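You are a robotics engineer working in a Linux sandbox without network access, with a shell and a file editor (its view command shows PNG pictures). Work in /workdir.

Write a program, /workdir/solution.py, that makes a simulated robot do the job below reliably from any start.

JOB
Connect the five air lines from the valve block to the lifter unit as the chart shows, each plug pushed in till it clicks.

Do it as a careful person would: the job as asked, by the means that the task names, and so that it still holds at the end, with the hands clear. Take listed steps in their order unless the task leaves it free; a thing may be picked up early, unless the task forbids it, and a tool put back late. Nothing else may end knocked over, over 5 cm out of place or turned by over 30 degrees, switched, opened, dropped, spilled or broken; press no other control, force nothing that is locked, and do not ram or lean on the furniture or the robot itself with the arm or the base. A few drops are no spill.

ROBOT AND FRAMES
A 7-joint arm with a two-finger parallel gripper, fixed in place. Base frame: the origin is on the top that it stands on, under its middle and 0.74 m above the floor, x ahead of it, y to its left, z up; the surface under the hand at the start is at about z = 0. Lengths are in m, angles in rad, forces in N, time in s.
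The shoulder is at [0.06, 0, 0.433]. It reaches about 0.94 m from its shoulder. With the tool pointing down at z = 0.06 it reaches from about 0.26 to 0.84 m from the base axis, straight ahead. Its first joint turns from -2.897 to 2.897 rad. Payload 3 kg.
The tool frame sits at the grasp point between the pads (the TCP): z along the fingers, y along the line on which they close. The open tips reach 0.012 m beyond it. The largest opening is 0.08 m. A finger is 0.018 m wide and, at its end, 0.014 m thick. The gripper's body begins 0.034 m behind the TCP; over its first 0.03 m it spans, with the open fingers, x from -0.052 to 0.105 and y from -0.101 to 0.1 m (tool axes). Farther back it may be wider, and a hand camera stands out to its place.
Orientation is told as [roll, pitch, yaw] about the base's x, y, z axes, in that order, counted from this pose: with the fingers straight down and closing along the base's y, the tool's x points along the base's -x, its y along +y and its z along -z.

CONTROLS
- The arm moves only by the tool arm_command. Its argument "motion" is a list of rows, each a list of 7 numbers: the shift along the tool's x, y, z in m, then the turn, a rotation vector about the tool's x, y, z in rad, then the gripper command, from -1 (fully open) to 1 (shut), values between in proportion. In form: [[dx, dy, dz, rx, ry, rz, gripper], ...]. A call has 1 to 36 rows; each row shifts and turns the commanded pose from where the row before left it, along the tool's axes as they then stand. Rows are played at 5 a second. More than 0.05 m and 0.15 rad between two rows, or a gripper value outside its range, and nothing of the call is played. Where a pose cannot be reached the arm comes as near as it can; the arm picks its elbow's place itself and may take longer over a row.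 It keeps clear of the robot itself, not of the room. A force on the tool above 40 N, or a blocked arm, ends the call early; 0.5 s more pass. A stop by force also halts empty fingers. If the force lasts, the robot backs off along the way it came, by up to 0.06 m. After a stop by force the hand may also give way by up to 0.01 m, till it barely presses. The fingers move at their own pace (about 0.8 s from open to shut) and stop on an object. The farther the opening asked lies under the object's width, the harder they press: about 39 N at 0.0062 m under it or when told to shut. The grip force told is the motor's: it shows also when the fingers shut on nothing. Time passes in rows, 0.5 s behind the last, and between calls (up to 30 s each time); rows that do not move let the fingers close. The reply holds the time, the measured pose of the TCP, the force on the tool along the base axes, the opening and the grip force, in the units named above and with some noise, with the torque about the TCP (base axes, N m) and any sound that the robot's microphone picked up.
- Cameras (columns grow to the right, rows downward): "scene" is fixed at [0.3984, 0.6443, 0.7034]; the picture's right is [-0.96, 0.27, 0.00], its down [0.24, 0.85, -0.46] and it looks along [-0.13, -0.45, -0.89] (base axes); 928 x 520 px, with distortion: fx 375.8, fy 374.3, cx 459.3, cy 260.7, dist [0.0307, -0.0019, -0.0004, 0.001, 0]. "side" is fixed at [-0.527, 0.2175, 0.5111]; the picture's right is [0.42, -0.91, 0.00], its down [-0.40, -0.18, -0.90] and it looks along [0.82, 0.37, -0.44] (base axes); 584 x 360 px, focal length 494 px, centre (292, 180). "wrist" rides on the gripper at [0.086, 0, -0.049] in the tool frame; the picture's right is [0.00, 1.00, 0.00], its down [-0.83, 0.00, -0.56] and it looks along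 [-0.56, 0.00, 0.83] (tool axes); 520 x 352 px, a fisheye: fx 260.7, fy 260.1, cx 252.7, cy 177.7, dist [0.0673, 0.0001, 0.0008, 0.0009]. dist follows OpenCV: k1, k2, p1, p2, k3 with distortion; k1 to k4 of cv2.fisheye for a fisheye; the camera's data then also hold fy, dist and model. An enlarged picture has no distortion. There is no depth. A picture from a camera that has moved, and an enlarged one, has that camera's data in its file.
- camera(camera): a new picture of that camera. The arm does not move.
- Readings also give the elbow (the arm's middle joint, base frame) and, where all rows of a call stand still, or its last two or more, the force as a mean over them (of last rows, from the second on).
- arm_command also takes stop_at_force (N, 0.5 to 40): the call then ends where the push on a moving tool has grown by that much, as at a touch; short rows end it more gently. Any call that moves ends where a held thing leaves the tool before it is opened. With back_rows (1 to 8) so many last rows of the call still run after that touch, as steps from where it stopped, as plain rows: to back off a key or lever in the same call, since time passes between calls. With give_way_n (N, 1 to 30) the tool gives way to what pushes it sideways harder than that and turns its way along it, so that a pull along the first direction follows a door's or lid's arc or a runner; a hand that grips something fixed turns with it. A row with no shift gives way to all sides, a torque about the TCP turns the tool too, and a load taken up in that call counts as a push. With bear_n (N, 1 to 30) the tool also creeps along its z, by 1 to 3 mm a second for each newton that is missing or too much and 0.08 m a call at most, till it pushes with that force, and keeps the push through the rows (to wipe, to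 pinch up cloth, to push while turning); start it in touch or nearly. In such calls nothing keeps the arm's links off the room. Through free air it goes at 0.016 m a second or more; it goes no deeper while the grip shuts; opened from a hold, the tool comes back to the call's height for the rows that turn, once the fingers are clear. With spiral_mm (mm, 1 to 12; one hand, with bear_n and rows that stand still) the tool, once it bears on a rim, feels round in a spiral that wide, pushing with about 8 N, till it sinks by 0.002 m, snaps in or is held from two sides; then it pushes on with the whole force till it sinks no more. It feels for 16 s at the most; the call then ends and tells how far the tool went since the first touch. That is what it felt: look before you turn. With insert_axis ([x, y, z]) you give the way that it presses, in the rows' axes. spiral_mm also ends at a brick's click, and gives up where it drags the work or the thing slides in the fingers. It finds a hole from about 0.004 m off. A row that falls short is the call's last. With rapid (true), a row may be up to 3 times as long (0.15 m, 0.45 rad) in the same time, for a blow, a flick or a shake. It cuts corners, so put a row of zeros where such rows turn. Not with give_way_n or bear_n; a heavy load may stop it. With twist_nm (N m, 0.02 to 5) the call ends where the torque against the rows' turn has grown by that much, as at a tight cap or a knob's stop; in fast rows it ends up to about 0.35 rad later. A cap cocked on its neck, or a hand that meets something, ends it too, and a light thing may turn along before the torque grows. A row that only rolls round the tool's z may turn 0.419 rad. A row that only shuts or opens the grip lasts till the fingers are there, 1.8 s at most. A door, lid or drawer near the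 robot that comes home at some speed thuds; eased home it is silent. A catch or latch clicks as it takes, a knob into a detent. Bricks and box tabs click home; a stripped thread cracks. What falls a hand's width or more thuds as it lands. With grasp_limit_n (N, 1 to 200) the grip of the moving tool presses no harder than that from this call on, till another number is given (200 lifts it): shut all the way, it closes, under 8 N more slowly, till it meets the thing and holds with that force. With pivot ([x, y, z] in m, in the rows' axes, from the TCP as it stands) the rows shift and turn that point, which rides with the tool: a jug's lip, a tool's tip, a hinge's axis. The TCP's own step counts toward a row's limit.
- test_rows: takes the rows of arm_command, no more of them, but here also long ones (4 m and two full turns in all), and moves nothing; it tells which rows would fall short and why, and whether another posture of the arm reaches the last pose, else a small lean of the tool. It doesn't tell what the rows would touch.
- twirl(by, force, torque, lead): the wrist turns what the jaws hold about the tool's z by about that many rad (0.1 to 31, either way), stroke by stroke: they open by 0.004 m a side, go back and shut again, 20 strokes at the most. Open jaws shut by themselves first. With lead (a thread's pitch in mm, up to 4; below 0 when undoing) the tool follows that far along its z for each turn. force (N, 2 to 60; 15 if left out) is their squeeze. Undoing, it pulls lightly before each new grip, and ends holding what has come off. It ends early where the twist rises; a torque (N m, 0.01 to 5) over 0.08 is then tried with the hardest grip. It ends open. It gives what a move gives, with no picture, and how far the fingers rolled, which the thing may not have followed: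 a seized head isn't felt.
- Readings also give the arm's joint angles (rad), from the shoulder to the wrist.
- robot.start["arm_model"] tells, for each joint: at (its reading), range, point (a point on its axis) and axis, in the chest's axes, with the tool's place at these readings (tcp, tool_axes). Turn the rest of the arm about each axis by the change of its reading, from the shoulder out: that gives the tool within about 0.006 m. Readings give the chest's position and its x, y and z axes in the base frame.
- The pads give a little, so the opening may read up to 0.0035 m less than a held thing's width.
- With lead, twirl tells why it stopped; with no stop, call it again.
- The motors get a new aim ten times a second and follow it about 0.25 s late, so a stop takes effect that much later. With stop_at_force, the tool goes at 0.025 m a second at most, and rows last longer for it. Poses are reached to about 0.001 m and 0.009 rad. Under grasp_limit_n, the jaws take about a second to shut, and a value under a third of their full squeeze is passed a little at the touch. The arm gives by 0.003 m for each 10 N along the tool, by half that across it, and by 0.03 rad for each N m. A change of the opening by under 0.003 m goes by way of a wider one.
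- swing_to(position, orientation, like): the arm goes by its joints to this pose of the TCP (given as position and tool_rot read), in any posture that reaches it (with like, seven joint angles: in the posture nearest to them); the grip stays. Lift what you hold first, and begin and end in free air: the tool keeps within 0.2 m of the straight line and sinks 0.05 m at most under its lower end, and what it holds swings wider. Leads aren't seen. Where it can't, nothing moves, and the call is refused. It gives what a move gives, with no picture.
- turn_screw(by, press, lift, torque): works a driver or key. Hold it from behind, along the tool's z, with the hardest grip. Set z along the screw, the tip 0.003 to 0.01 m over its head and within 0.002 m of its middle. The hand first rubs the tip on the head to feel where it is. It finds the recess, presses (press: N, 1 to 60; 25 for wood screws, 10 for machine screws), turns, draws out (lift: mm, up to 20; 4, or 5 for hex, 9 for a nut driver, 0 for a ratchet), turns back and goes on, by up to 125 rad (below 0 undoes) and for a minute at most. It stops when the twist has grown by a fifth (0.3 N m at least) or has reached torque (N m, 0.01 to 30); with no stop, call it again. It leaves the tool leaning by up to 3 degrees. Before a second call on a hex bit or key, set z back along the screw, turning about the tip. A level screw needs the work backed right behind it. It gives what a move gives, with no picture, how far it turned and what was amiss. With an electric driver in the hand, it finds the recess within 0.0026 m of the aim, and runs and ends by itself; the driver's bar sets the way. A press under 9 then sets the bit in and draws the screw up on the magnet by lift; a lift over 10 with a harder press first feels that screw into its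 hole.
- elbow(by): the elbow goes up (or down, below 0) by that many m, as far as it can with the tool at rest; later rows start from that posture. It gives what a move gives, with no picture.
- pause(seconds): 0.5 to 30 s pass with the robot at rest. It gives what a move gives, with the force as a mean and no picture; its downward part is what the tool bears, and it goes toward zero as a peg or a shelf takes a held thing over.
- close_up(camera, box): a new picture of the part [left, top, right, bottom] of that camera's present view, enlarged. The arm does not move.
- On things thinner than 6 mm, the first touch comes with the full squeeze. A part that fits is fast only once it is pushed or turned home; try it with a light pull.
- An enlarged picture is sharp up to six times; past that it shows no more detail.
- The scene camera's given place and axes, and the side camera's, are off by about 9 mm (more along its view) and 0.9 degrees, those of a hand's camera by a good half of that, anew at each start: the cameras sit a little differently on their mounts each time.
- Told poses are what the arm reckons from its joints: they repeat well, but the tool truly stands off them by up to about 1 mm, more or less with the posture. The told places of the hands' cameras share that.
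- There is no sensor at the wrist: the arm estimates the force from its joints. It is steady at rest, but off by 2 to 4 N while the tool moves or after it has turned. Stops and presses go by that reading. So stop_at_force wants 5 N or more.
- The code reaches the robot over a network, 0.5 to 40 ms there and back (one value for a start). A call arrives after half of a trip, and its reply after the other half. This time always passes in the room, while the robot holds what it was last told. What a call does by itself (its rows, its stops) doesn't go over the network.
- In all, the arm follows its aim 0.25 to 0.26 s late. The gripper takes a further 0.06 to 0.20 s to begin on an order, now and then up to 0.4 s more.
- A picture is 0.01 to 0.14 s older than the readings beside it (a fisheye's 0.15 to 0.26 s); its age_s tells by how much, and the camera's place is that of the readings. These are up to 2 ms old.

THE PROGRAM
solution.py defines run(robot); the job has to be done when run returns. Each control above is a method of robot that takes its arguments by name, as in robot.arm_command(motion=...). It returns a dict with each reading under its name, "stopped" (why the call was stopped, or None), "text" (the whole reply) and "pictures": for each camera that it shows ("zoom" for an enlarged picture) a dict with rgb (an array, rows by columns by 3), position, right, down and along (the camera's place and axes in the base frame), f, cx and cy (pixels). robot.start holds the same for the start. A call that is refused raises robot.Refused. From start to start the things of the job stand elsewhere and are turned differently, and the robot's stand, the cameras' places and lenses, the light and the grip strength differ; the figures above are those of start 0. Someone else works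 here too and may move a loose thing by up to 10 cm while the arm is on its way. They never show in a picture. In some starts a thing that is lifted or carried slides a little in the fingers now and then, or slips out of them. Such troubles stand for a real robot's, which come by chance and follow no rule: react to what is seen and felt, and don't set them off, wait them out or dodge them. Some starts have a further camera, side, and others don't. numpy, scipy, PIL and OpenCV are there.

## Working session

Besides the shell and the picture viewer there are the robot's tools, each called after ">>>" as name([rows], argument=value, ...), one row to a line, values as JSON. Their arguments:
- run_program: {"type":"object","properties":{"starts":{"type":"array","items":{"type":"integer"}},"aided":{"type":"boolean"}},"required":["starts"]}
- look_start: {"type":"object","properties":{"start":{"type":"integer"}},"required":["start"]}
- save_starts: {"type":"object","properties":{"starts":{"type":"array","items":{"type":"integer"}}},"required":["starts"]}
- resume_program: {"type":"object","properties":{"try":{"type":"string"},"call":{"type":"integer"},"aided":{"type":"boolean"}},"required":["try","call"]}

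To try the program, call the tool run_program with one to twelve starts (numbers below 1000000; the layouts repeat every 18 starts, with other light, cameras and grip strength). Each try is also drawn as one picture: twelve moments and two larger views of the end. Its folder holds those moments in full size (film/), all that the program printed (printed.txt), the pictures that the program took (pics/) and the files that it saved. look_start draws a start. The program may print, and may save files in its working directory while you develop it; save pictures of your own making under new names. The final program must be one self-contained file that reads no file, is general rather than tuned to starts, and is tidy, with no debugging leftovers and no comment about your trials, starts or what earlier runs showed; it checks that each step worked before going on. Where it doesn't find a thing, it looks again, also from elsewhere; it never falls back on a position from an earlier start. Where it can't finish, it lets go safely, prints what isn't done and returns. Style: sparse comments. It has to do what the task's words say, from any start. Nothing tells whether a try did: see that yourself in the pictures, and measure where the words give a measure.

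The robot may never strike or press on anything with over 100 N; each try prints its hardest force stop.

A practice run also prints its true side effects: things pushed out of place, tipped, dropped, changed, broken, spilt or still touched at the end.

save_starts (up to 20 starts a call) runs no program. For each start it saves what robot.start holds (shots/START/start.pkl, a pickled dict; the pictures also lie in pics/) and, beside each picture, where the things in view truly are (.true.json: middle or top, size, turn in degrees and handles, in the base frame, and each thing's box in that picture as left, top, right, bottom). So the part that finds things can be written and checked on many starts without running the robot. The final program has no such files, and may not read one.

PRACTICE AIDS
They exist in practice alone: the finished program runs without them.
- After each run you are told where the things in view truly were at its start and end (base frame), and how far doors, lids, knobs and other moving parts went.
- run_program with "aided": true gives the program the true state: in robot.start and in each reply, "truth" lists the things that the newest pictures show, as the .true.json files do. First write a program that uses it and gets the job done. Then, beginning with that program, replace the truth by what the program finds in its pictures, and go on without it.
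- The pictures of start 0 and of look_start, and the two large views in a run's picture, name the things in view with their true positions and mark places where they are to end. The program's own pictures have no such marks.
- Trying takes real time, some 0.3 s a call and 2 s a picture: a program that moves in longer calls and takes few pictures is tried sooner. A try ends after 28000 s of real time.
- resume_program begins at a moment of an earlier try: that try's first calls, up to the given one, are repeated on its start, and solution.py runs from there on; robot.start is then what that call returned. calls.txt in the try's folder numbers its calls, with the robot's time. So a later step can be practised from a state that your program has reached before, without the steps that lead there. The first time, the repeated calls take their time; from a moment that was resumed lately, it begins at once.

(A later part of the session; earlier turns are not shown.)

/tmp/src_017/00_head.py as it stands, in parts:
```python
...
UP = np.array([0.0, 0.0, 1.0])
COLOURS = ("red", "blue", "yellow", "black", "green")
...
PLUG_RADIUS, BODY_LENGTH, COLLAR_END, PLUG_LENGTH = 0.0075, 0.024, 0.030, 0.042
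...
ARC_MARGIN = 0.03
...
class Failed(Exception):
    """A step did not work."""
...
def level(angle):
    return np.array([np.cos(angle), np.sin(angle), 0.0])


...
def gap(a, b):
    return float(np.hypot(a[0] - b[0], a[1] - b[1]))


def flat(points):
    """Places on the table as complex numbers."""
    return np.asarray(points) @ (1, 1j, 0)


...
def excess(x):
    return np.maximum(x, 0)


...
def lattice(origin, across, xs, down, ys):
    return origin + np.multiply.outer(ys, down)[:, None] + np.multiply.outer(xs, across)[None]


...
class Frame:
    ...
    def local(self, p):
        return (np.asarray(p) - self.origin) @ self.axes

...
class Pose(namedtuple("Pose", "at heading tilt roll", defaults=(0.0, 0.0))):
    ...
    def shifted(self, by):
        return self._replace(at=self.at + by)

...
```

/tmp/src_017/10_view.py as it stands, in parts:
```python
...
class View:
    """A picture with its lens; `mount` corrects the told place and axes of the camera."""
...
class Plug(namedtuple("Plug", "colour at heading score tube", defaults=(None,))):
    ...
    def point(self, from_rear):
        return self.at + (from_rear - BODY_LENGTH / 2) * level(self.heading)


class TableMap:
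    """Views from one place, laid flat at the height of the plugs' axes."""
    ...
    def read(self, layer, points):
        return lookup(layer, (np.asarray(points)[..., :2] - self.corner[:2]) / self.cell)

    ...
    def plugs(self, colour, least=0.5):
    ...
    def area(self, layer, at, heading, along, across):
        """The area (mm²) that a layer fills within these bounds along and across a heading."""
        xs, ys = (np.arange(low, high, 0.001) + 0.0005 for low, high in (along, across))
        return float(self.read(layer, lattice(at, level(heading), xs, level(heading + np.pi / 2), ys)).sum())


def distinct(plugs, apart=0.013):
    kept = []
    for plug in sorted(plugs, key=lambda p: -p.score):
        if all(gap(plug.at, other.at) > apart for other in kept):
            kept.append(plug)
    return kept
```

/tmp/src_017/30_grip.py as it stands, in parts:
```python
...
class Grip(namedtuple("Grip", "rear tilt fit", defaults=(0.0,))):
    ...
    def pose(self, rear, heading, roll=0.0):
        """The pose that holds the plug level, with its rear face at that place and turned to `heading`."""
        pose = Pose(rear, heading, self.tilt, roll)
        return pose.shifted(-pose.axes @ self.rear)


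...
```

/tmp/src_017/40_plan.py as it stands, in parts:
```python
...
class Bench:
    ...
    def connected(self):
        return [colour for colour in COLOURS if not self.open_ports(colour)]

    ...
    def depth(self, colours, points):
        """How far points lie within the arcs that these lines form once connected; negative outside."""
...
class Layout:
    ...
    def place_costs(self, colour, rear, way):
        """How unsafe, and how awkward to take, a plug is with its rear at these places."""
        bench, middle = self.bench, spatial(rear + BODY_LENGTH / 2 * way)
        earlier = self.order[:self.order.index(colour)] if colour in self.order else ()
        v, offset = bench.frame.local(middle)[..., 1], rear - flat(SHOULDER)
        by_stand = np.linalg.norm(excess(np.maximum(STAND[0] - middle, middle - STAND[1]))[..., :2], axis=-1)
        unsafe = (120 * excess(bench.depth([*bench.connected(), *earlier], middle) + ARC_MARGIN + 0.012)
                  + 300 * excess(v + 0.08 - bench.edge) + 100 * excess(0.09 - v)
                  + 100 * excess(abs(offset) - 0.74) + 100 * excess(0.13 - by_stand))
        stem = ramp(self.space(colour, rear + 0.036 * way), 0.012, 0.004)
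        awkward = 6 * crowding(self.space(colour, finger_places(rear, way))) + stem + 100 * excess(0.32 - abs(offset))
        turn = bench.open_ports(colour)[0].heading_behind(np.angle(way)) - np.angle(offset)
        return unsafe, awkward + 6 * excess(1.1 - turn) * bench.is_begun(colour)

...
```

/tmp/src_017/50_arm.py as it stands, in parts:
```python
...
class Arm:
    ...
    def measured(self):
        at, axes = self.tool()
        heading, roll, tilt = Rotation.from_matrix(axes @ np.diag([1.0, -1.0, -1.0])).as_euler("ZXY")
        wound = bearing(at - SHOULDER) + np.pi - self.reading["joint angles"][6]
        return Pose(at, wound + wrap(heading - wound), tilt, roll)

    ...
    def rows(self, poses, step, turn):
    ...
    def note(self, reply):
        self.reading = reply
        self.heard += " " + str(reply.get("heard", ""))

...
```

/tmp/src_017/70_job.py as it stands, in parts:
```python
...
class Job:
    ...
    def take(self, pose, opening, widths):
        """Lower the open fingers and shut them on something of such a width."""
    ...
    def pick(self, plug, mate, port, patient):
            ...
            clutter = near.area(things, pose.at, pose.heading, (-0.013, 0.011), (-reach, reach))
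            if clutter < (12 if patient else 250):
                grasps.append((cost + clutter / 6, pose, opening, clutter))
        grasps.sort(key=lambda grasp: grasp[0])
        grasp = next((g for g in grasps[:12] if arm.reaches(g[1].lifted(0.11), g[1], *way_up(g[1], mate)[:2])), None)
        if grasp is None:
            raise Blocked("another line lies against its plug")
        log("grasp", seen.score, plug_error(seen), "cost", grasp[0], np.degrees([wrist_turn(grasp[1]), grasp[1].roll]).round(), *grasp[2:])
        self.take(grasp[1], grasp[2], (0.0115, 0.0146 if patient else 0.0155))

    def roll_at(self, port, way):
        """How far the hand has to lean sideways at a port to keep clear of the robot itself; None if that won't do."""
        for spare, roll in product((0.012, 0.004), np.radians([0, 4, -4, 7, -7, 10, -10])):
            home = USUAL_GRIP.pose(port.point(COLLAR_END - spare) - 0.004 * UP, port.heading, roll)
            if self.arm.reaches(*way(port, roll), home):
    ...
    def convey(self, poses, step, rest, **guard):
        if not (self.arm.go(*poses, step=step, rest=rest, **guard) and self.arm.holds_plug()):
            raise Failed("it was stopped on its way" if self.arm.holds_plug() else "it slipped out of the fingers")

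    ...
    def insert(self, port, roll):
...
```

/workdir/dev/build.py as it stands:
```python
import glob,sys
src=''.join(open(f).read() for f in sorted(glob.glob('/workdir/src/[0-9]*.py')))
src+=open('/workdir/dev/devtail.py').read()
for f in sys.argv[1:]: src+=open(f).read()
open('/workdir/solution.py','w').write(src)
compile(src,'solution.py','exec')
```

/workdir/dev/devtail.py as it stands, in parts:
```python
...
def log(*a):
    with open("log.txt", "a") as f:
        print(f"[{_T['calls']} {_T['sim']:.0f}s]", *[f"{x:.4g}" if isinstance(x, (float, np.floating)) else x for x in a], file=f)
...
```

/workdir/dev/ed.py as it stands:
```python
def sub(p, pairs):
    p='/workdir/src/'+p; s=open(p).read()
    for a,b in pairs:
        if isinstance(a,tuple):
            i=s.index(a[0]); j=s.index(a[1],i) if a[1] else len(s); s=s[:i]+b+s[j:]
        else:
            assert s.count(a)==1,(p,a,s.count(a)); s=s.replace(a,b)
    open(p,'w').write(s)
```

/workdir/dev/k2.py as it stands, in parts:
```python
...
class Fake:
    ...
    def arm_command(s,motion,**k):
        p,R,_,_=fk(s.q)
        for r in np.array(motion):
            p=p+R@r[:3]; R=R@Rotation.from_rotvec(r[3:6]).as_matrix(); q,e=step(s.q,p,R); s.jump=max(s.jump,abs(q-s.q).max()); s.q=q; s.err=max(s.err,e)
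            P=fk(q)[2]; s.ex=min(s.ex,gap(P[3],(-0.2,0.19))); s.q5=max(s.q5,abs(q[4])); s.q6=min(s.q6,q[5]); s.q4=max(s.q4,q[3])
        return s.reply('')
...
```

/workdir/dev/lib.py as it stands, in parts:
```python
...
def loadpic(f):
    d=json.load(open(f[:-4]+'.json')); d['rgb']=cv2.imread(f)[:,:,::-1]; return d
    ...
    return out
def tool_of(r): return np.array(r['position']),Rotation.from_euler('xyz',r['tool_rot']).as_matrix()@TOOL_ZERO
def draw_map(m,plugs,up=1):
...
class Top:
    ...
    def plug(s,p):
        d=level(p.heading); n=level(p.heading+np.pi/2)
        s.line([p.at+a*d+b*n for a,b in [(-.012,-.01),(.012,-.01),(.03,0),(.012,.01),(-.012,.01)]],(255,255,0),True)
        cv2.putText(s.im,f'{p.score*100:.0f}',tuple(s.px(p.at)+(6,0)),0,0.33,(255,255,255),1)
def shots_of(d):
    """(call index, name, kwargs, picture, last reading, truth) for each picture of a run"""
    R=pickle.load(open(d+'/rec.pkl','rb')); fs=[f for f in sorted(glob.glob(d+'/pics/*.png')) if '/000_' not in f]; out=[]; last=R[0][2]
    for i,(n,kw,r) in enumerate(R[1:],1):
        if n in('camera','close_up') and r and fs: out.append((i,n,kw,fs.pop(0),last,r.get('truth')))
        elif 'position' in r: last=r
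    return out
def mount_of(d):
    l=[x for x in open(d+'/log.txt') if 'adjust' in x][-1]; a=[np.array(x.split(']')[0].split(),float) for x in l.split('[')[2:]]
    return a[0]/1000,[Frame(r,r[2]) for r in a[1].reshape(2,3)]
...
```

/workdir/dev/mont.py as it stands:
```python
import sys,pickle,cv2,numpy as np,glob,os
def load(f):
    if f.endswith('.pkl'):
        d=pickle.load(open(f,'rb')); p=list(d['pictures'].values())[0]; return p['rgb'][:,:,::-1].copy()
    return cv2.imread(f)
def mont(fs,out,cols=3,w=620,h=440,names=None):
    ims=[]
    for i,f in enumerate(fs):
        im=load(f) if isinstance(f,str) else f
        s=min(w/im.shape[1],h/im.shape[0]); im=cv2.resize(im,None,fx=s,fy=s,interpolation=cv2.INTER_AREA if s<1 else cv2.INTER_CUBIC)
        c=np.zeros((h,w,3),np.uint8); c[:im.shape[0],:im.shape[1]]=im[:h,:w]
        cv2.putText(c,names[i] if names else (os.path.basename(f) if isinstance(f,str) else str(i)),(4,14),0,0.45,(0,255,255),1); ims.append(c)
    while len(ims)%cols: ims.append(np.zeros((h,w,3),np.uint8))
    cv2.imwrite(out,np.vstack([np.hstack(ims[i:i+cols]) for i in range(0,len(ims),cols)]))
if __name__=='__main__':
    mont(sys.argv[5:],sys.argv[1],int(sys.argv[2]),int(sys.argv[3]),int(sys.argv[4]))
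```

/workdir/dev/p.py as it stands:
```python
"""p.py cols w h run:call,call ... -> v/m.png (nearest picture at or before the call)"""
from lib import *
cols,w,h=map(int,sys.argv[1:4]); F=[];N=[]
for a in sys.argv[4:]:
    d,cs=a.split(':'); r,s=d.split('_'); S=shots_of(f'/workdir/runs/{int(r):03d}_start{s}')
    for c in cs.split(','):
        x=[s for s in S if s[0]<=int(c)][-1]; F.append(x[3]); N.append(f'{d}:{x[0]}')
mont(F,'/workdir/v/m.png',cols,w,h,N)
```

View /workdir/v/m.png

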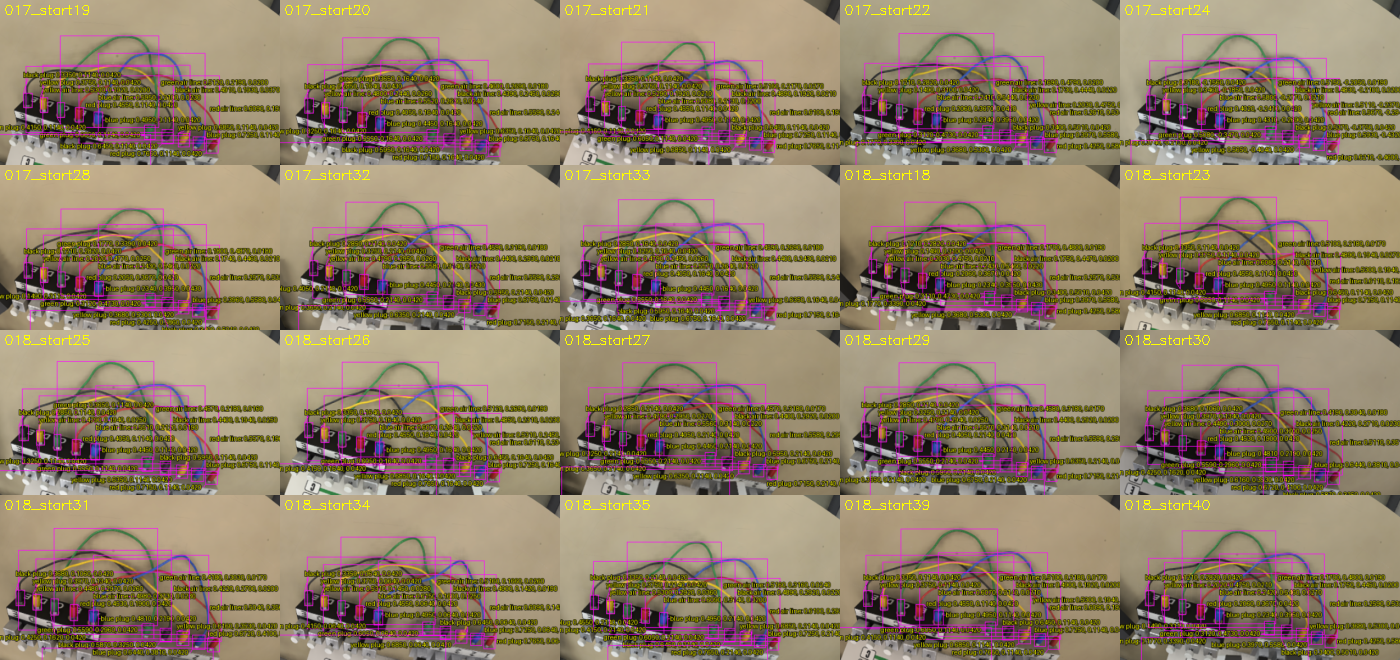

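```bash
cd /workdir/dev && cat > /tmp/e.py <<'EOF'
import sys; sys.path.insert(0,'/workdir/dev')
from ed import sub
sub('40_plan.py',[('''        unsafe = (120 * excess(bench.depth([*bench.connected(), *earlier], middle) + ARC_MARGIN + 0.012)
                  + 300 * excess(v + 0.08 - bench.edge) + 100 * excess(0.09 - v)
''','''        hand_room = 0.09 + 0.06 * abs((way / flat(bench.frame.right)).real)
        unsafe = (120 * excess(bench.depth([*bench.connected(), *earlier], middle) + ARC_MARGIN + 0.012)
                  + 300 * excess(v + 0.08 - bench.edge) + 100 * excess(hand_room - v)
''')])
EOF
python /tmp/e.py; cat > xf.py <<'EOF'

_convey = Job.convey; _F = {}
def _faulty(self, poses, step, rest, **guard):
    arm = self.arm
    if "rng" not in _F:
        _F["rng"] = np.random.default_rng(int(abs(arm.mount[0]) * 1e7)); _F["n"] = 0
    rng = _F["rng"]; rows = arm.rows(tuple(poses), step, 0.13)
    if _F["n"] < 4 and rng.random() < len(rows) / 110:
        _F["n"] += 1; k = int(rng.integers(1, len(rows) + 1))
        for first in range(0, k, 36): arm.note(arm.robot.arm_command(motion=rows[first:min(k, first + 36)]))
        arm.note(arm.robot.arm_command(motion=[[0] * 6 + [0.45]] * 2))
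        arm.note(arm.robot.arm_command(motion=[[0] * 6 + [1]] * 2))
        arm.pose = arm.measured()
        log("DROP", self.bench.frame.local(arm.pose.at).round(2))
        raise Failed("x")
    return _convey(self, poses, step, rest, **guard)
Job.convey = _faulty
EOF
cd ..; python dev/build.py dev/xf.py
```

```text
(no output)
```

>>> run_program(starts=[1,2,4,6,8,9,12,16], aided=true)

```text
start 1: the program ran to its end; ended at 617 s after 418 calls; force stops 1, the hardest at 40 N; side effects: none; picture: runs/019_start1/film.png
truly, at the start (base frame, m): red air line middle [0.497, 0.32, 0.003]; red plug middle [0.569, 0.224, 0.008], turned -157.0 degrees; red plug middle [0.514, 0.201, 0.008], turned -157.0 degrees; blue air line middle [0.37, 0.282, 0.004]; blue plug middle [0.364, 0.157, 0.008], turned 146.0 degrees; blue plug middle [0.315, 0.191, 0.008], turned 146.0 degrees; yellow air line middle [0.729, 0.313, 0.004]; yellow plug middle [0.814, 0.23, 0.008], turned -149.0 degrees; yellow plug middle [0.763, 0.199, 0.008], turned -149.0 degrees; black air line middle [0.388, 0.349, 0.003]; black plug middle [0.453, 0.248, 0.008], turned -162.0 degrees; black plug middle [0.396, 0.229, 0.008], turned -162.0 degrees; green air line middle [0.671, 0.334, 0.004]; green plug middle [0.707, 0.219, 0.008], turned -179.0 degrees; green plug middle [0.647, 0.218, 0.008], turned -178.0 degrees; air line chart middle [0.456, -0.137, 0.133], turned -175.0 degrees
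truly, at the end (base frame, m): red air line middle [0.609, 0.193, 0.02]; red plug middle [0.765, 0.114, 0.042], turned -180.0 degrees; red plug middle [0.455, 0.114, 0.042], turned -180.0 degrees; blue air line middle [0.595, 0.208, 0.028]; blue plug middle [0.725, 0.114, 0.042], turned -1.0 degrees; blue plug middle [0.495, 0.114, 0.042], turned -180.0 degrees; yellow air line middle [0.527, 0.186, 0.042]; yellow plug middle [0.685, 0.114, 0.042], turned -1.0 degrees; yellow plug middle [0.375, 0.114, 0.042], turned 180.0 degrees; black air line middle [0.49, 0.196, 0.032]; black plug middle [0.645, 0.114, 0.043], turned -180.0 degrees; black plug middle [0.335, 0.114, 0.042], turned 180.0 degrees; green air line middle [0.505, 0.219, 0.019]; green plug middle [0.415, 0.114, 0.042], turned 0.0 degrees; green plug middle [0.605, 0.114, 0.042], turned 1.0 degrees; air line chart middle [0.456, -0.137, 0.133], turned -175.0 degrees
All five air lines are connected.

start 2: the program ran to its end; ended at 822 s after 471 calls; force stops 0; side effects: none; picture: runs/019_start2/film.png
truly, at the start (base frame, m): red air line middle [0.434, 0.334, 0.004]; red plug middle [0.521, 0.253, 0.007], turned -151.0 degrees; red plug middle [0.47, 0.218, 0.007], turned -149.0 degrees; blue air line middle [0.321, 0.43, 0.003]; blue plug middle [0.339, 0.312, 0.008], turned 175.0 degrees; blue plug middle [0.28, 0.318, 0.008], turned 174.0 degrees; yellow air line middle [0.735, 0.315, 0.003]; yellow plug middle [0.731, 0.196, 0.008], turned 164.0 degrees; yellow plug middle [0.674, 0.212, 0.008], turned 164.0 degrees; black air line middle [0.391, 0.359, 0.004]; black plug middle [0.414, 0.242, 0.008], turned 179.0 degrees; black plug middle [0.355, 0.245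, 0.008], turned 179.0 degrees; green air line middle [0.585, 0.325, 0.003]; green plug middle [0.629, 0.213, 0.008], turned -173.0 degrees; green plug middle [0.569, 0.206, 0.008], turned -173.0 degrees; air line chart middle [0.469, -0.063, 0.133], turned -177.0 degrees
truly, at the end (base frame, m): red air line middle [0.56, 0.236, 0.019]; red plug middle [0.405, 0.164, 0.042], turned 180.0 degrees; red plug middle [0.715, 0.164, 0.042], turned 0.0 degrees; blue air line middle [0.557, 0.264, 0.02]; blue plug middle [0.675, 0.164, 0.042], turned -179.0 degrees; blue plug middle [0.445, 0.164, 0.042], turned -180.0 degrees; yellow air line middle [0.48, 0.239, 0.018]; yellow plug middle [0.325, 0.164, 0.042], turned 180.0 degrees; yellow plug middle [0.635, 0.164, 0.042], turned 1.0 degrees; black air line middle [0.437, 0.241, 0.021]; black plug middle [0.595, 0.164, 0.042], turned -180.0 degrees; black plug middle [0.285, 0.164, 0.042], turned 180.0 degrees; green air line middle [0.468, 0.266, 0.028]; green plug middle [0.555, 0.164, 0.042], turned -179.0 degrees; green plug middle [0.365, 0.164, 0.042], turned 0.0 degrees; air line chart middle [0.469, -0.063, 0.133], turned -177.0 degrees
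All five air lines are connected.

start 4: the program ran to its end; ended at 542 s after 328 calls; force stops 0; side effects: none; picture: runs/019_start4/film.png
truly, at the start (base frame, m): red air line middle [0.124, 0.569, 0.005]; red plug middle [0.232, 0.511, 0.007], turned -132.0 degrees; red plug middle [0.188, 0.471, 0.007], turned -131.0 degrees; blue air line middle [-0.096, 0.449, 0.003]; blue plug middle [0.024, 0.451, 0.008], turned -104.0 degrees; blue plug middle [0.01, 0.393, 0.008], turned -104.0 degrees; yellow air line middle [0.243, 0.72, 0.006]; yellow plug middle [0.358, 0.696, 0.007], turned -114.0 degrees; yellow plug middle [0.335, 0.641, 0.007], turned -123.0 degrees; black air line middle [0.086, 0.498, 0.004]; black plug middle [0.176, 0.426, 0.007], turned -144.0 degrees; black plug middle [0.136, 0.386, 0.008], turned -142.0 degrees; green air line middle [0.246, 0.7, 0.003]; green plug middle [0.301, 0.587, 0.008], turned -167.0 degrees; green plug middle [0.237, 0.586, 0.008], turned -163.0 degrees
truly, at the end (base frame, m): red air line middle [0.257, 0.532, 0.019]; red plug middle [0.424, 0.586, 0.042], turned -133.0 degrees; red plug middle [0.206, 0.367, 0.042], turned -135.0 degrees; blue air line middle [0.243, 0.546, 0.02]; blue plug middle [0.396, 0.558, 0.042], turned -134.0 degrees; blue plug middle [0.234, 0.395, 0.042], turned -134.0 degrees; yellow air line middle [0.201, 0.475, 0.021]; yellow plug middle [0.368, 0.53, 0.042], turned -133.0 degrees; yellow plug middle [0.149, 0.311, 0.042], turned -135.0 degrees; black air line middle [0.173, 0.443, 0.022]; black plug middle [0.121, 0.282, 0.042], turned 45.0 degrees; black plug middle [0.34, 0.501, 0.042], turned 46.0 degrees; green air line middle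 [0.179, 0.489, 0.022]; green plug middle [0.312, 0.473, 0.042], turned -134.0 degrees; green plug middle [0.176, 0.34, 0.042], turned -135.0 degrees; air line chart middle [0.464, 0.286, 0.133], turned -139.0 degrees
All five air lines are connected.

start 6: the program ran to its end; ended at 620 s after 369 calls; force stops 0; side effects: none; picture: runs/019_start6/film.png
truly, at the start (base frame, m): red air line middle [0.625, -0.168, 0.005]; red plug middle [0.548, -0.264, 0.007], turned 132.0 degrees; red plug middle [0.517, -0.213, 0.007], turned 129.0 degrees; blue air line middle [0.431, -0.027, 0.003]; blue plug middle [0.35, -0.116, 0.008], turned 123.0 degrees; blue plug middle [0.317, -0.066, 0.008], turned 123.0 degrees; yellow air line middle [0.75, -0.248, 0.004]; yellow plug middle [0.675, -0.342, 0.008], turned 128.0 degrees; yellow plug middle [0.639, -0.294, 0.008], turned 126.0 degrees; black air line middle [0.562, -0.121, 0.003]; black plug middle [0.459, -0.179, 0.008], turned 108.0 degrees; black plug middle [0.441, -0.122, 0.008], turned 104.0 degrees; green air line middle [0.722, -0.344, 0.003]; green plug middle [0.629, -0.42, 0.008], turned 115.0 degrees; green plug middle [0.604, -0.365, 0.008], turned 115.0 degrees; air line chart middle [0.292, -0.477, 0.133], turned 139.0 degrees
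truly, at the end (base frame, m): red air line middle [0.567, -0.294, 0.02]; red plug middle [0.621, -0.46, 0.042], turned 136.0 degrees; red plug middle [0.402, -0.241, 0.042], turned 135.0 degrees; blue air line middle [0.581, -0.278, 0.021]; blue plug middle [0.593, -0.432, 0.042], turned 135.0 degrees; blue plug middle [0.431, -0.269, 0.042], turned 135.0 degrees; yellow air line middle [0.51, -0.238, 0.021]; yellow plug middle [0.565, -0.404, 0.042], turned 135.0 degrees; yellow plug middle [0.346, -0.185, 0.042], turned 135.0 degrees; black air line middle [0.483, -0.208, 0.029]; black plug middle [0.537, -0.375, 0.043], turned 135.0 degrees; black plug middle [0.318, -0.156, 0.042], turned 135.0 degrees; green air line middle [0.515, -0.206, 0.018]; green plug middle [0.509, -0.347, 0.042], turned 135.0 degrees; green plug middle [0.374, -0.213, 0.042], turned 135.0 degrees; air line chart middle [0.292, -0.477, 0.133], turned 139.0 degrees
All five air lines are connected.

start 8: the program ran to its end; ended at 503 s after 298 calls; force stops 0; side effects: none; picture: runs/019_start8/film.png
truly, at the start (base frame, m): red air line middle [0.562, 0.394, 0.003]; red plug middle [0.57, 0.274, 0.008], turned 170.0 degrees; red plug middle [0.512, 0.285, 0.008], turned 170.0 degrees; blue air line middle [0.357, 0.428, 0.003]; blue plug middle [0.392, 0.313, 0.008], turned -177.0 degrees; blue plug middle [0.333, 0.31, 0.008], turned -177.0 degrees; yellow air line middle [0.785, 0.322, 0.004]; yellow plug middle [0.848, 0.221, 0.008], turned -161.0 degrees; yellow plug middle [0.792, 0.201, 0.007], turned -170.0 degrees; black air line middle [0.48, 0.296, 0.003]; black plug middle [0.566, 0.206, 0.008], turned -177.0 degrees; black plug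 middle [0.506, 0.203, 0.008], turned -177.0 degrees; green air line middle [0.701, 0.378, 0.005]; green plug middle [0.685, 0.263, 0.007], turned 155.0 degrees; green plug middle [0.629, 0.28, 0.007], turned 162.0 degrees
truly, at the end (base frame, m): red air line middle [0.61, 0.243, 0.021]; red plug middle [0.765, 0.164, 0.042], turned -180.0 degrees; red plug middle [0.455, 0.164, 0.042], turned 180.0 degrees; blue air line middle [0.608, 0.264, 0.021]; blue plug middle [0.725, 0.164, 0.042], turned -180.0 degrees; blue plug middle [0.495, 0.164, 0.042], turned -180.0 degrees; yellow air line middle [0.529, 0.245, 0.025]; yellow plug middle [0.685, 0.164, 0.042], turned -179.0 degrees; yellow plug middle [0.375, 0.164, 0.042], turned 180.0 degrees; black air line middle [0.483, 0.237, 0.022]; black plug middle [0.645, 0.164, 0.042], turned -179.0 degrees; black plug middle [0.335, 0.164, 0.042], turned 180.0 degrees; green air line middle [0.508, 0.268, 0.017]; green plug middle [0.605, 0.164, 0.042], turned -180.0 degrees; green plug middle [0.415, 0.164, 0.042], turned 180.0 degrees; air line chart middle [0.467, -0.073, 0.133], turned 176.0 degrees
All five air lines are connected.

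start 9: the program ran to its end; ended at 754 s after 442 calls; force stops 0; side effects: none; picture: runs/019_start9/film.png
truly, at the start (base frame, m): red air line middle [0.533, 0.478, 0.003]; red plug middle [0.592, 0.374, 0.008], turned -165.0 degrees; red plug middle [0.535, 0.358, 0.008], turned -165.0 degrees; blue air line middle [0.33, 0.393, 0.003]; blue plug middle [0.284, 0.283, 0.008], turned 143.0 degrees; blue plug middle [0.236, 0.319, 0.008], turned 143.0 degrees; yellow air line middle [0.74, 0.381, 0.003]; yellow plug middle [0.788, 0.271, 0.008], turned -171.0 degrees; yellow plug middle [0.729, 0.261, 0.008], turned -171.0 degrees; black air line middle [0.412, 0.445, 0.005]; black plug middle [0.444, 0.329, 0.008], turned -177.0 degrees; black plug middle [0.39, 0.329, 0.007], turned 179.0 degrees; green air line middle [0.538, 0.389, 0.007]; green plug middle [0.55, 0.269, 0.008], turned 168.0 degrees; green plug middle [0.492, 0.281, 0.008], turned 168.0 degrees; air line chart middle [0.463, -0.024, 0.133], turned 177.0 degrees
truly, at the end (base frame, m): red air line middle [0.558, 0.294, 0.022]; red plug middle [0.715, 0.214, 0.042], turned -180.0 degrees; red plug middle [0.405, 0.214, 0.042], turned 180.0 degrees; blue air line middle [0.559, 0.314, 0.022]; blue plug middle [0.675, 0.214, 0.042], turned -180.0 degrees; blue plug middle [0.445, 0.214, 0.042], turned -180.0 degrees; yellow air line middle [0.48, 0.288, 0.019]; yellow plug middle [0.325, 0.214, 0.042], turned 179.0 degrees; yellow plug middle [0.635, 0.214, 0.042], turned 0.0 degrees; black air line middle [0.442, 0.291, 0.02]; black plug middle [0.595, 0.214, 0.042], turned -179.0 degrees; black plug middle [0.285, 0.214, 0.042], turned 180.0 degrees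; green air line middle [0.463, 0.298, 0.023]; green plug middle [0.365, 0.214, 0.042], turned -180.0 degrees; green plug middle [0.555, 0.214, 0.042], turned -180.0 degrees; air line chart middle [0.463, -0.024, 0.133], turned 177.0 degrees
All five air lines are connected.

start 12: the program ran to its end; ended at 572 s after 330 calls; force stops 0; side effects: none; picture: runs/019_start12/film.png
truly, at the start (base frame, m): red air line middle [0.362, 0.369, 0.003]; red plug middle [0.477, 0.334, 0.008], turned -121.0 degrees; red plug middle [0.446, 0.283, 0.008], turned -121.0 degrees; blue air line middle [0.252, 0.36, 0.005]; blue plug middle [0.344, 0.284, 0.008], turned -144.0 degrees; blue plug middle [0.297, 0.248, 0.007], turned -147.0 degrees; yellow air line middle [0.59, 0.566, 0.003]; yellow plug middle [0.647, 0.46, 0.008], turned -166.0 degrees; yellow plug middle [0.589, 0.446, 0.008], turned -166.0 degrees; black air line middle [0.297, 0.277, 0.003]; black plug middle [0.394, 0.206, 0.008], turned -141.0 degrees; black plug middle [0.347, 0.169, 0.008], turned -141.0 degrees; green air line middle [0.478, 0.505, 0.003]; green plug middle [0.547, 0.408, 0.008], turned -159.0 degrees; green plug middle [0.491, 0.386, 0.008], turned -159.0 degrees
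truly, at the end (base frame, m): red air line middle [0.508, 0.358, 0.033]; red plug middle [0.453, 0.191, 0.042], turned -136.0 degrees; red plug middle [0.672, 0.41, 0.042], turned 45.0 degrees; blue air line middle [0.492, 0.371, 0.02]; blue plug middle [0.644, 0.381, 0.042], turned -135.0 degrees; blue plug middle [0.481, 0.219, 0.042], turned -135.0 degrees; yellow air line middle [0.45, 0.3, 0.023]; yellow plug middle [0.616, 0.353, 0.042], turned -135.0 degrees; yellow plug middle [0.397, 0.134, 0.042], turned -135.0 degrees; black air line middle [0.424, 0.272, 0.022]; black plug middle [0.587, 0.325, 0.042], turned -135.0 degrees; black plug middle [0.368, 0.106, 0.042], turned -135.0 degrees; green air line middle [0.418, 0.302, 0.016]; green plug middle [0.559, 0.296, 0.042], turned -135.0 degrees; green plug middle [0.425, 0.162, 0.042], turned -135.0 degrees; air line chart middle [0.574, 0.023, 0.133], turned -136.0 degrees
All five air lines are connected.

start 16: the program ran to its end; ended at 541 s after 344 calls; force stops 0; side effects: none; picture: runs/019_start16/film.png
truly, at the start (base frame, m): red air line middle [0.553, 0.324, 0.003]; red plug middle [0.593, 0.21, 0.008], turned -175.0 degrees; red plug middle [0.533, 0.205, 0.008], turned -175.0 degrees; blue air line middle [0.372, 0.353, 0.003]; blue plug middle [0.394, 0.236, 0.008], turned 176.0 degrees; blue plug middle [0.335, 0.24, 0.008], turned 176.0 degrees; yellow air line middle [0.732, 0.297, 0.003]; yellow plug middle [0.781, 0.188, 0.008], turned -171.0 degrees; yellow plug middle [0.722, 0.178, 0.008], turned -171.0 degrees; black air line middle [0.482, 0.225, 0.003]; black plug middle [0.489, 0.106, 0.008], turned 169.0 degrees; black plug middle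 [0.43, 0.117, 0.008], turned 169.0 degrees; green air line middle [0.655, 0.221, 0.003]; green plug middle [0.681, 0.104, 0.008], turned 178.0 degrees; green plug middle [0.621, 0.106, 0.008], turned 178.0 degrees; air line chart middle [0.517, -0.205, 0.133], turned 177.0 degrees
truly, at the end (base frame, m): red air line middle [0.609, 0.142, 0.023]; red plug middle [0.765, 0.064, 0.041], turned 180.0 degrees; red plug middle [0.455, 0.064, 0.042], turned 0.0 degrees; blue air line middle [0.608, 0.164, 0.022]; blue plug middle [0.725, 0.064, 0.042], turned -180.0 degrees; blue plug middle [0.495, 0.064, 0.042], turned -180.0 degrees; yellow air line middle [0.53, 0.144, 0.024]; yellow plug middle [0.685, 0.064, 0.042], turned -180.0 degrees; yellow plug middle [0.375, 0.064, 0.042], turned 180.0 degrees; black air line middle [0.49, 0.143, 0.024]; black plug middle [0.645, 0.064, 0.042], turned -179.0 degrees; black plug middle [0.335, 0.064, 0.042], turned -180.0 degrees; green air line middle [0.509, 0.168, 0.017]; green plug middle [0.605, 0.064, 0.042], turned 180.0 degrees; green plug middle [0.415, 0.064, 0.042], turned 180.0 degrees; air line chart middle [0.517, -0.205, 0.133], turned 177.0 degrees
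All five air lines are connected.
```

```bash
cd /workdir && python dev/s.py 19 | sed 's/[0-9]*:[a-z][a-z][a-z][A-E1-5] ok /. /g; s/real s.*//; s/\*\*[0-9]*:[a-z]* x\*\* //g; s/\*\*//g'; grep -c "=====" runs/019*/log.txt | tr '\n' ' '; grep -h "hardest press" -r runs/01[789]*/printed.txt | head -3; python - <<'EOF'
import pickle,glob,re
out=[]
for d in sorted(glob.glob('/workdir/runs/01[789]*')):
    R=pickle.load(open(d+'/rec.pkl','rb')); t=[r['text'] for n,k,r in R if r.get('text') and 'hardest press' in r['text']]
    out.append(re.search(r'hardest press[^\n]*',t[-1])[0][14:] if t else '-')
print(out)
EOF
```

```text
== 1 <rbykg> 21:redB [29:heard: thud] 30:DROP [0.02 0.17 0.22] <ygrbk> . M M M <rgbk> 64:redB B(plug) ~red^ M M M <grbk> 88:greC B(plug) ~gre^ M M M <rgbk> 112:redB 121:DROP [-0.01  0.14  0.03] M M M . M M M 164:red1 174:DROP [-0.22  0.05  0.06] M M M 188:red1 B(reached) ~red M M M 209:red1 219:DROP [-0.1   0.08  0.07] M M M . M M M . M M M 289:gre5 [295: 1: F passed its limit at 40 N ] ok M M M . <byk> . . . . END 617s 
== 12 <rkgyb> 21:redB [32:heard: thud] 33:DROP [-0.03  0.15  0.3 ] <kgyrb> 38:blaE [47:heard: thud] 48:DROP [-0.05  0.14  0.3 ] <kybgr> 53:blaE B(plug) ~bla^ <kgybr> 69:blaE 81:DROP [0.21 0.05 0.08] M <gkybr> . . 131:blaE [143:heard: thud] 144:DROP [-0.01  0.08  0.27] . 170:bla4 [181:the tool went since the first touch: [0.0039, -0.0021, 0.0034]] 181:NO CLICK ok . . . . 275:redB B(line) ~red . . END 572s 
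== 16 <kgyrb> 21:blaE [32:heard: thud, thud] 33:DROP [0.01 0.25 0.37] <gkyrb> . 59:gre5 B(plug) ~bla 64:green its tube has moved <gykrb> 68:gre5 B(plug) ~bla^ <gyrkb> 84:gre5 94:DROP [0.   0.19 0.08] 100:gre5 [109:heard: thud] 110:DROP [-0.02  0.1   0.16] . . . 174:redB B(plug) ~red^ 190:redB [201:heard: thud] 202:DROP [-0.06  0.13  0.3 ] . . . . 287:bluA B(plug) ~blu^ . . END 541s 
== 2 <rkgyb> 21:redB 33:DROP [0.09 0.09 0.11] 38:redB B(plug) ~gre 53:redB [62:heard: thud] 63:DROP [-0.01  0.2   0.48] <kyrgb> 68:blaE [78:heard: thud] 79:DROP [0.01 0.22 0.48] <yrkgb> 85:yelD [93:heard: thud] 94:DROP [-0.22  0.1   0.19] M M 107:yelD B(plug) ~yel^ . . 163:redB B(plug) B(plug) [180:the tool went since the first touch: [0.0001, -0.0048, 0.0013] |  3: i] 180:NO CLICK [184:the tool went since the first touch: [-0.0002, -0.0048, 0.0005] |  3: ] 184:NO CLICK [188:the tool went since the first touch: [-0.0004, -0.0046, 0.0008] |  3: ] 188:NO CLICK 189:red it did not click 197:redB [210:the tool went since the first touch: [-0.0003, -0.0046, 0.0009] |  3: ] 210:NO CLICK [214:the tool went since the first touch: [-0.0003, -0.0049, 0.0005] |  3: ] 214:NO CLICK [218:the tool went since the first touch: [-0.0004, -0.0048, 0.0004] |  3: ] 218:NO CLICK 219:red it di ...  ok . . . END 822s 
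== 4 <rkygb> . . 63:blaE B(plug) ~bla^ . . . . . 191:gre5 [200:heard: thud] 201:DROP [-0.05  0.1   0.15] 206:gre5 B(plug) ~gre [218:heard: thud] . 240:bluA [248:heard: thud] 249:DROP [0.21 0.2  0.1 ] 254:bluA B(plug) ~blu^ 270:bluA [279:heard: thud] 280:DROP [0.06 0.29 0.48] . . END 542s 
== 6 <rkygb> . . 61:blaE [73:heard: thud, thud] 74:DROP [-0.08  0.18  0.46] 79:blaE B(plug) ~bla^ 95:blaE [106:heard: thud] 107:DROP [0.03 0.16 0.29] 112:blaE 123:black it sits badly in the fingers <ykgb> . . 172:blaE [180:heard: thud] 181:DROP [0.11 0.16 0.14] 186:blaE [197:heard: thud] 198:DROP [0.2  0.09 0.13] <gbk> 203:greC B(line) ~gre . . . . 296:blaE B(plug) ~bla . 332:bla4 B(plug) ~bla^ . END 620s 
== 8 <kgyrb> . . . 82:gre5 B(plug) ~gre^ . <ryb> 117:redB B(line) ~red^ 131:redB B(line) ~red 144:redB [156:heard: thud] 157:DROP [0.09 0.09 0.09] . . 202:yelD B(plug) ~yel . . . . END 503s 
== 9 <kgryb> 21:blaE 33:DROP [0.21 0.05 0.08] <kgyrb> 39:blaE B(reached) ~bla^ <kgryb> 54:blaE [63:heard: thud] 64:DROP [-0.07  0.15  0.48] 69:blaE B(plug) B(plug) 85:black it sits badly in the fingers . 114:bla4 B(plug) ~bla^ 130:bla4 140:DROP [0.05 0.16 0.08] . 165:greC B(line) ~gre <ygrb> 178:yelD [186:heard: thud] 187:DROP [-0.25  0.1   0.16] 192:yelD B(plug) ~yel^ . . 249:greC B(plug) ~red^ 265:greC B(plug) ~gre 281:greC B(plug) ok 306:gre5 B(plug) ~gre^ 322:gre5 B(plug) ~gre^ . . . . . END 754s 
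runs/019_start1/log.txt:17 runs/019_start12/log.txt:16 runs/019_start16/log.txt:18 runs/019_start2/log.txt:23 runs/019_start4/log.txt:16 runs/019_start6/log.txt:19 runs/019_start8/log.txt:15 runs/019_start9/log.txt:23 ['-', '-', '-', '-', '-', '-', '-', '-', '-', '-', '-', '-', '-', '-', '-', '-', '-', '-', '-', '-', '-', '-', '-', '-', '-', '-', '-', '-']
```

```bash
cd /workdir && grep -h "^\[\(1[6-9]\|2[0-6]\)[0-9] " runs/019_start2/log.txt | grep "connect\|grip\|pushed\|took\|> " | cut -c1-190; cd dev; python p.py 5 280 280 19_2:178,186,208,216,238
```

```text
[163 255s] connect red B
[173 270s] took 0.0133 0.4063 0.09 -0.188
[178 286s] grip [-0.2  0.6  0.5] 1.881 0.5866 err [1.4 0.3 0.2] 0.0 port [ 0.3 -0.   0.3] roll 0
[180 295s]    > the tool went since the first touch: [0.0001, -0.0048, 0.0013] | stopped in row 3: it sank and bears again, or is held from two sides
[180 295s] pushed [0.3 2.7 0.9] [ 0.7  8.1 -0.3]
[182 297s] grip [-0.2  0.5  0.4] 1.516 0.5799 err [ 1.5  0.2 -0.1] -0.8 port [0.5 0.  0.3] roll 0
[184 303s]    > the tool went since the first touch: [-0.0002, -0.0048, 0.0005] | stopped in row 3: it sank and bears again, or is held from two sides
[184 303s] pushed [0.3 3.2 0.6] [ 2.8  6.2 -0.4]
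[186 305s] grip [-0.6  0.8  0.5] 1.97 0.5869 err [1.3 0.2 0.1] -0.2 port [ 0.2 -0.   0.4] roll 0
[188 310s]    > the tool went since the first touch: [-0.0004, -0.0046, 0.0008] | stopped in row 3: it sank and bears again, or is held from two sides
[188 310s] pushed [0.4 3.5 0.9] [ 2.5  9.4 -1.5]
[197 325s] connect red B
[203 335s] took 0.0135 -0.1937 -2.12 -0.265
[208 350s] grip [0.1 0.7 3.4] 5.988 0.5125 err [ 0.7 -0.4  0. ] -0.3 port [ 0.3 -0.   0.2] roll 0
[210 359s]    > the tool went since the first touch: [-0.0003, -0.0046, 0.0009] | stopped in row 3: it sank and bears again, or is held from two sides
[210 359s] pushed [0.5 3.4 0.8] [-2.3  8.4 -0.7]
[212 361s] grip [0.  0.5 3.1] 5.264 0.5124 err [ 1.5 -0.1  0.1] -0.2 port [ 0.4 -0.   0.3] roll 0
[214 367s]    > the tool went since the first touch: [-0.0003, -0.0049, 0.0005] | stopped in row 3: it sank and bears again, or is held from two sides
[214 367s] pushed [0.4 3.6 0.6] [ 0.   8.6 -0.8]
[216 369s] grip [-0.2  0.6  2.9] 5.396 0.5234 err [0.7 0.4 0.1] -0.5 port [ 0.3 -0.   0.2] roll 0
[218 374s]    > the tool went since the first touch: [-0.0004, -0.0048, 0.0004] | stopped in row 3: it sank and bears again, or is held from two sides
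[218 374s] pushed [0.3 3.5 0.4] [-0.5  8.3 -0.8]
[227 389s] connect red B
[234 399s] took 0.0139 0.4063 1.74 -0.442
[239 416s] grip [2.5 0.7 2. ] 4.948 0.5733 err [0.8 0.6 0.5] -0.3 port [0.2 0.  0.2] roll 0
[241 421s]    > the tool went since the first touch: [-0.0001, -0.0083, 0.0009] | heard: snap | stopped in row 3: it sank and bears again, or is held from two sides
[241 421s] pushed [-0.  -0.5  0.3] [-0.2  5.9  0.8]
[249 431s] connect red 1
[255 441s] took 0.0133 0.1063 -2.16 -0.047
[258 447s] grip [0.4 0.8 0. ] 0.08297 0.5809 err [ 1.1  0.8 -0.3] -1.0 port [-0.  -0.   0.3] roll 0
[260 452s]    > the tool went since the first touch: [0.0002, -0.008, 0.0003] | heard: snap | stopped in row 3: it sank and bears again, or is held from two sides
[260 452s] pushed [ 0.1 -0.5  0. ] [-0.9  5.3 -1. ]
[268 461s] connect black E
```

View /workdir/v/m.png

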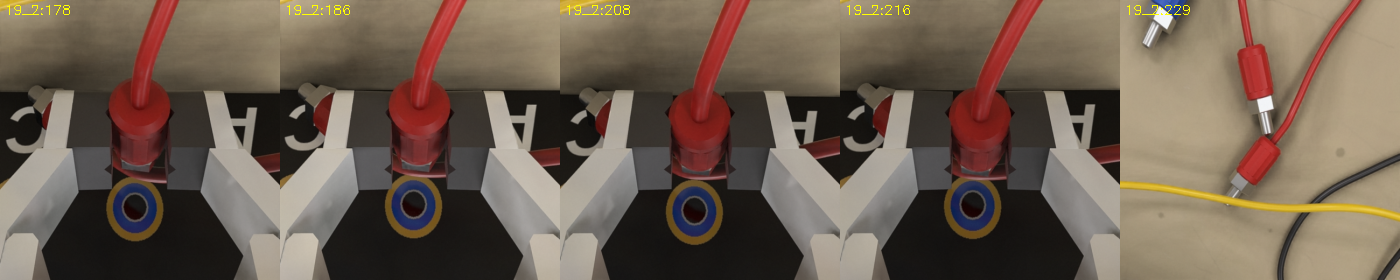

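```bash
cd /workdir/dev && cat > st.py <<'EOF'
from lib import *
import re
rows=[]
for d in sorted(glob.glob('/workdir/runs/01[789]_start*')):
    S=shots_of(d); M,B=mount_of(d); R=pickle.load(open(d+'/rec.pkl','rb'))
    for l in open(d+'/log.txt'):
        if '] connect' in l: col=l.split()[-2]; g=None
        if '] grasp' in l: g=int(l[1:].split()[0])
        if '] took' in l and g:
            c=int(l[1:].split()[0]); at=np.array(R[c][2]['position']); x=[s for s in S if s[0]<=g][-1]; g=None
            near=TableMap([View(loadpic(x[3]),M,tool_of(x[4]))],at,0.06,0.0008,B)
            p=min(near.plugs(col,0.4),key=lambda p:gap(p.at,at),default=None)
            if p is None: continue
            a={k:[near.area(near.masks[k],p.point(0),p.heading,(0.028,0.042),ac) for ac in((-0.012,-0.008),(-0.002,0.002),(0.008,0.012))] for k in COLOURS}
            k=max(a,key=lambda k:min(a[k]))
            im=near.read(near.rgb,lattice(p.point(0.02),level(p.heading+np.pi/2),np.arange(-.04,.04,.0006),level(p.heading),np.arange(-.04,.04,.0006))).astype(np.uint8)[:,:,::-1]
            rows.append((min(a[k]),f'{d[15:].replace("start","")}:{c}',k,im))
rows.sort(key=lambda r:-r[0]); print(len(rows),[round(r[0],1) for r in rows[:20]])
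mont([r[3].copy() for r in rows[:20]],'/workdir/v/m.png',10,140,140,[f'{r[1]} {r[0]:.0f}' for r in rows[:20]])
EOF
python st.py
```

```text
320 [17.4, 15.8, 15.7, 14.0, 10.9, 8.6, 3.1, 0.5, 0.2, 0.0, 0.0, 0.0, 0.0, 0.0, 0.0, 0.0, 0.0, 0.0, 0.0, 0.0]
```

View /workdir/v/m.png

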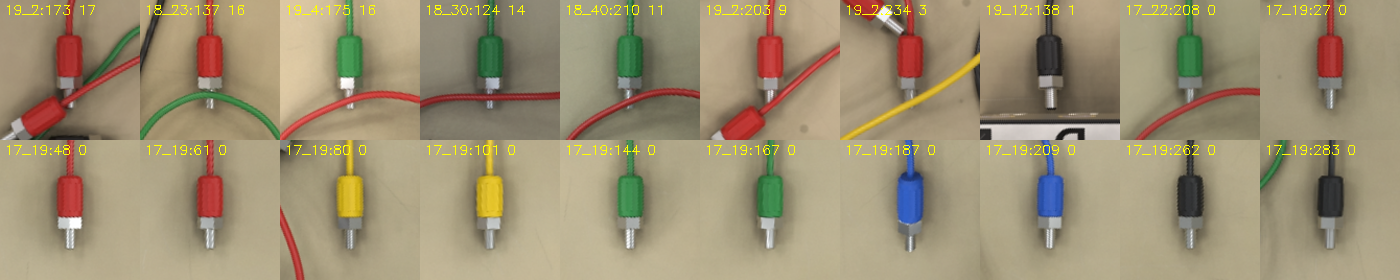

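```bash
cd /workdir/dev && cat > /tmp/e.py <<'EOF'
import sys; sys.path.insert(0,'/workdir/dev')
from ed import sub
sub('10_view.py',[('''

def distinct(plugs''','''
    def crosses_stem(self, plug):
        """Whether a tube lies across a plug's stem."""
        return all(self.area(self.lines, plug.point(0), plug.heading, (0.028, PLUG_LENGTH), (c - 0.002, c + 0.002)) > 2.5
                   for c in (-0.01, 0, 0.01))


def distinct(plugs''')])
sub('70_job.py',[('''        self.take(grasp[1], grasp[2], (0.0115, 0.0146 if patient else 0.0155))
''','''        self.take(grasp[1], grasp[2], (0.0115, 0.0146 if patient else 0.0155))
        if near.crosses_stem(seen):
            log("BACK OUT")
            raised = arm.pose.shifted(0.0015 * UP)
            self.convey([raised, raised.shifted(-0.022 * level(seen.heading))], 0.006, 1)
''')])
EOF
python /tmp/e.py; grep -h "port None" ../runs/01[789]*/log.txt | wc -l; grep -h "\] grip" ../runs/01[789]*/log.txt | wc -l; grep -h "  seat " ../runs/01[789]*/log.txt | awk '{print $6, $7, $5}' | sort -k2 -n | head -8 | tr '\n' ';'; echo; grep -h "  seat " ../runs/01[789]*/log.txt | awk '{print $6}' | sort -n | uniq -c | tr '\n' ';'; echo; grep -h "signs" ../runs/01[789]*/log.txt | awk '{print $5,$6,$4}' | sort -n | head -8 | tr '\n' ';'; echo;  grep -h "signs" ../runs/01[789]*/log.txt | awk '{print $6,$4}' | sort -n | head -8 | tr '\n' ';'; echo; grep -h "\] grip" ../runs/01[789]*/log.txt | sed 's/.*grip \[[^]]*\]//' | awk '{print $2}' | sort -n | head -8 | tr '\n' ' '; echo; for f in ../runs/01[78]*/log.txt; do grep adjust $f | tail -1 | awk '{printf "%s/%s ", $4, $7}'; done
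```

```text
10
300
0 0.7336 black;0 0.7475 black;0 0.7511 black;-3 0.7533 black;0 0.7581 black;0 0.7656 black;0 0.767 red;0 0.7729 black;
      5 -3;      2 -2.5;     15 -2;      6 -1.5;     13 -1;     20 -0.5;    109 0;     67 0.5;     23 1;     17 1.5;      3 2;
0.57 0.1006 BADEC;0.5801 0.1024 BADEC;0.5906 0.112 BADEC;0.5921 0.1068 BADEC;0.5953 0.1187 BADEC;0.5969 0.1026 BADEC;0.5974 0.1025 BADEC;0.5995 0.1053 BADEC;
0.09268 BADEC;0.09393 BADEC;0.09424 BADEC;0.09511 BADEC;0.09604 BADEC;0.09644 BADEC;0.0981 BADEC;0.1006 BADEC;
0.3448 0.3503 0.3658 0.3745 0.3892 0.3965 0.397 0.4083 
30/0.1101 30/0.1086 30/0.1078 30/0.1269 30/0.0826 30/0.1285 30/0.09645 31/0.1318 30/0.08701 30/0.1074 30/0.1171 30/0.1879 30/0.1961 30/0.08145 30/0.1388 28/0.2411 30/0.1682 28/0.1338 30/0.2195 30/0.1875 
```

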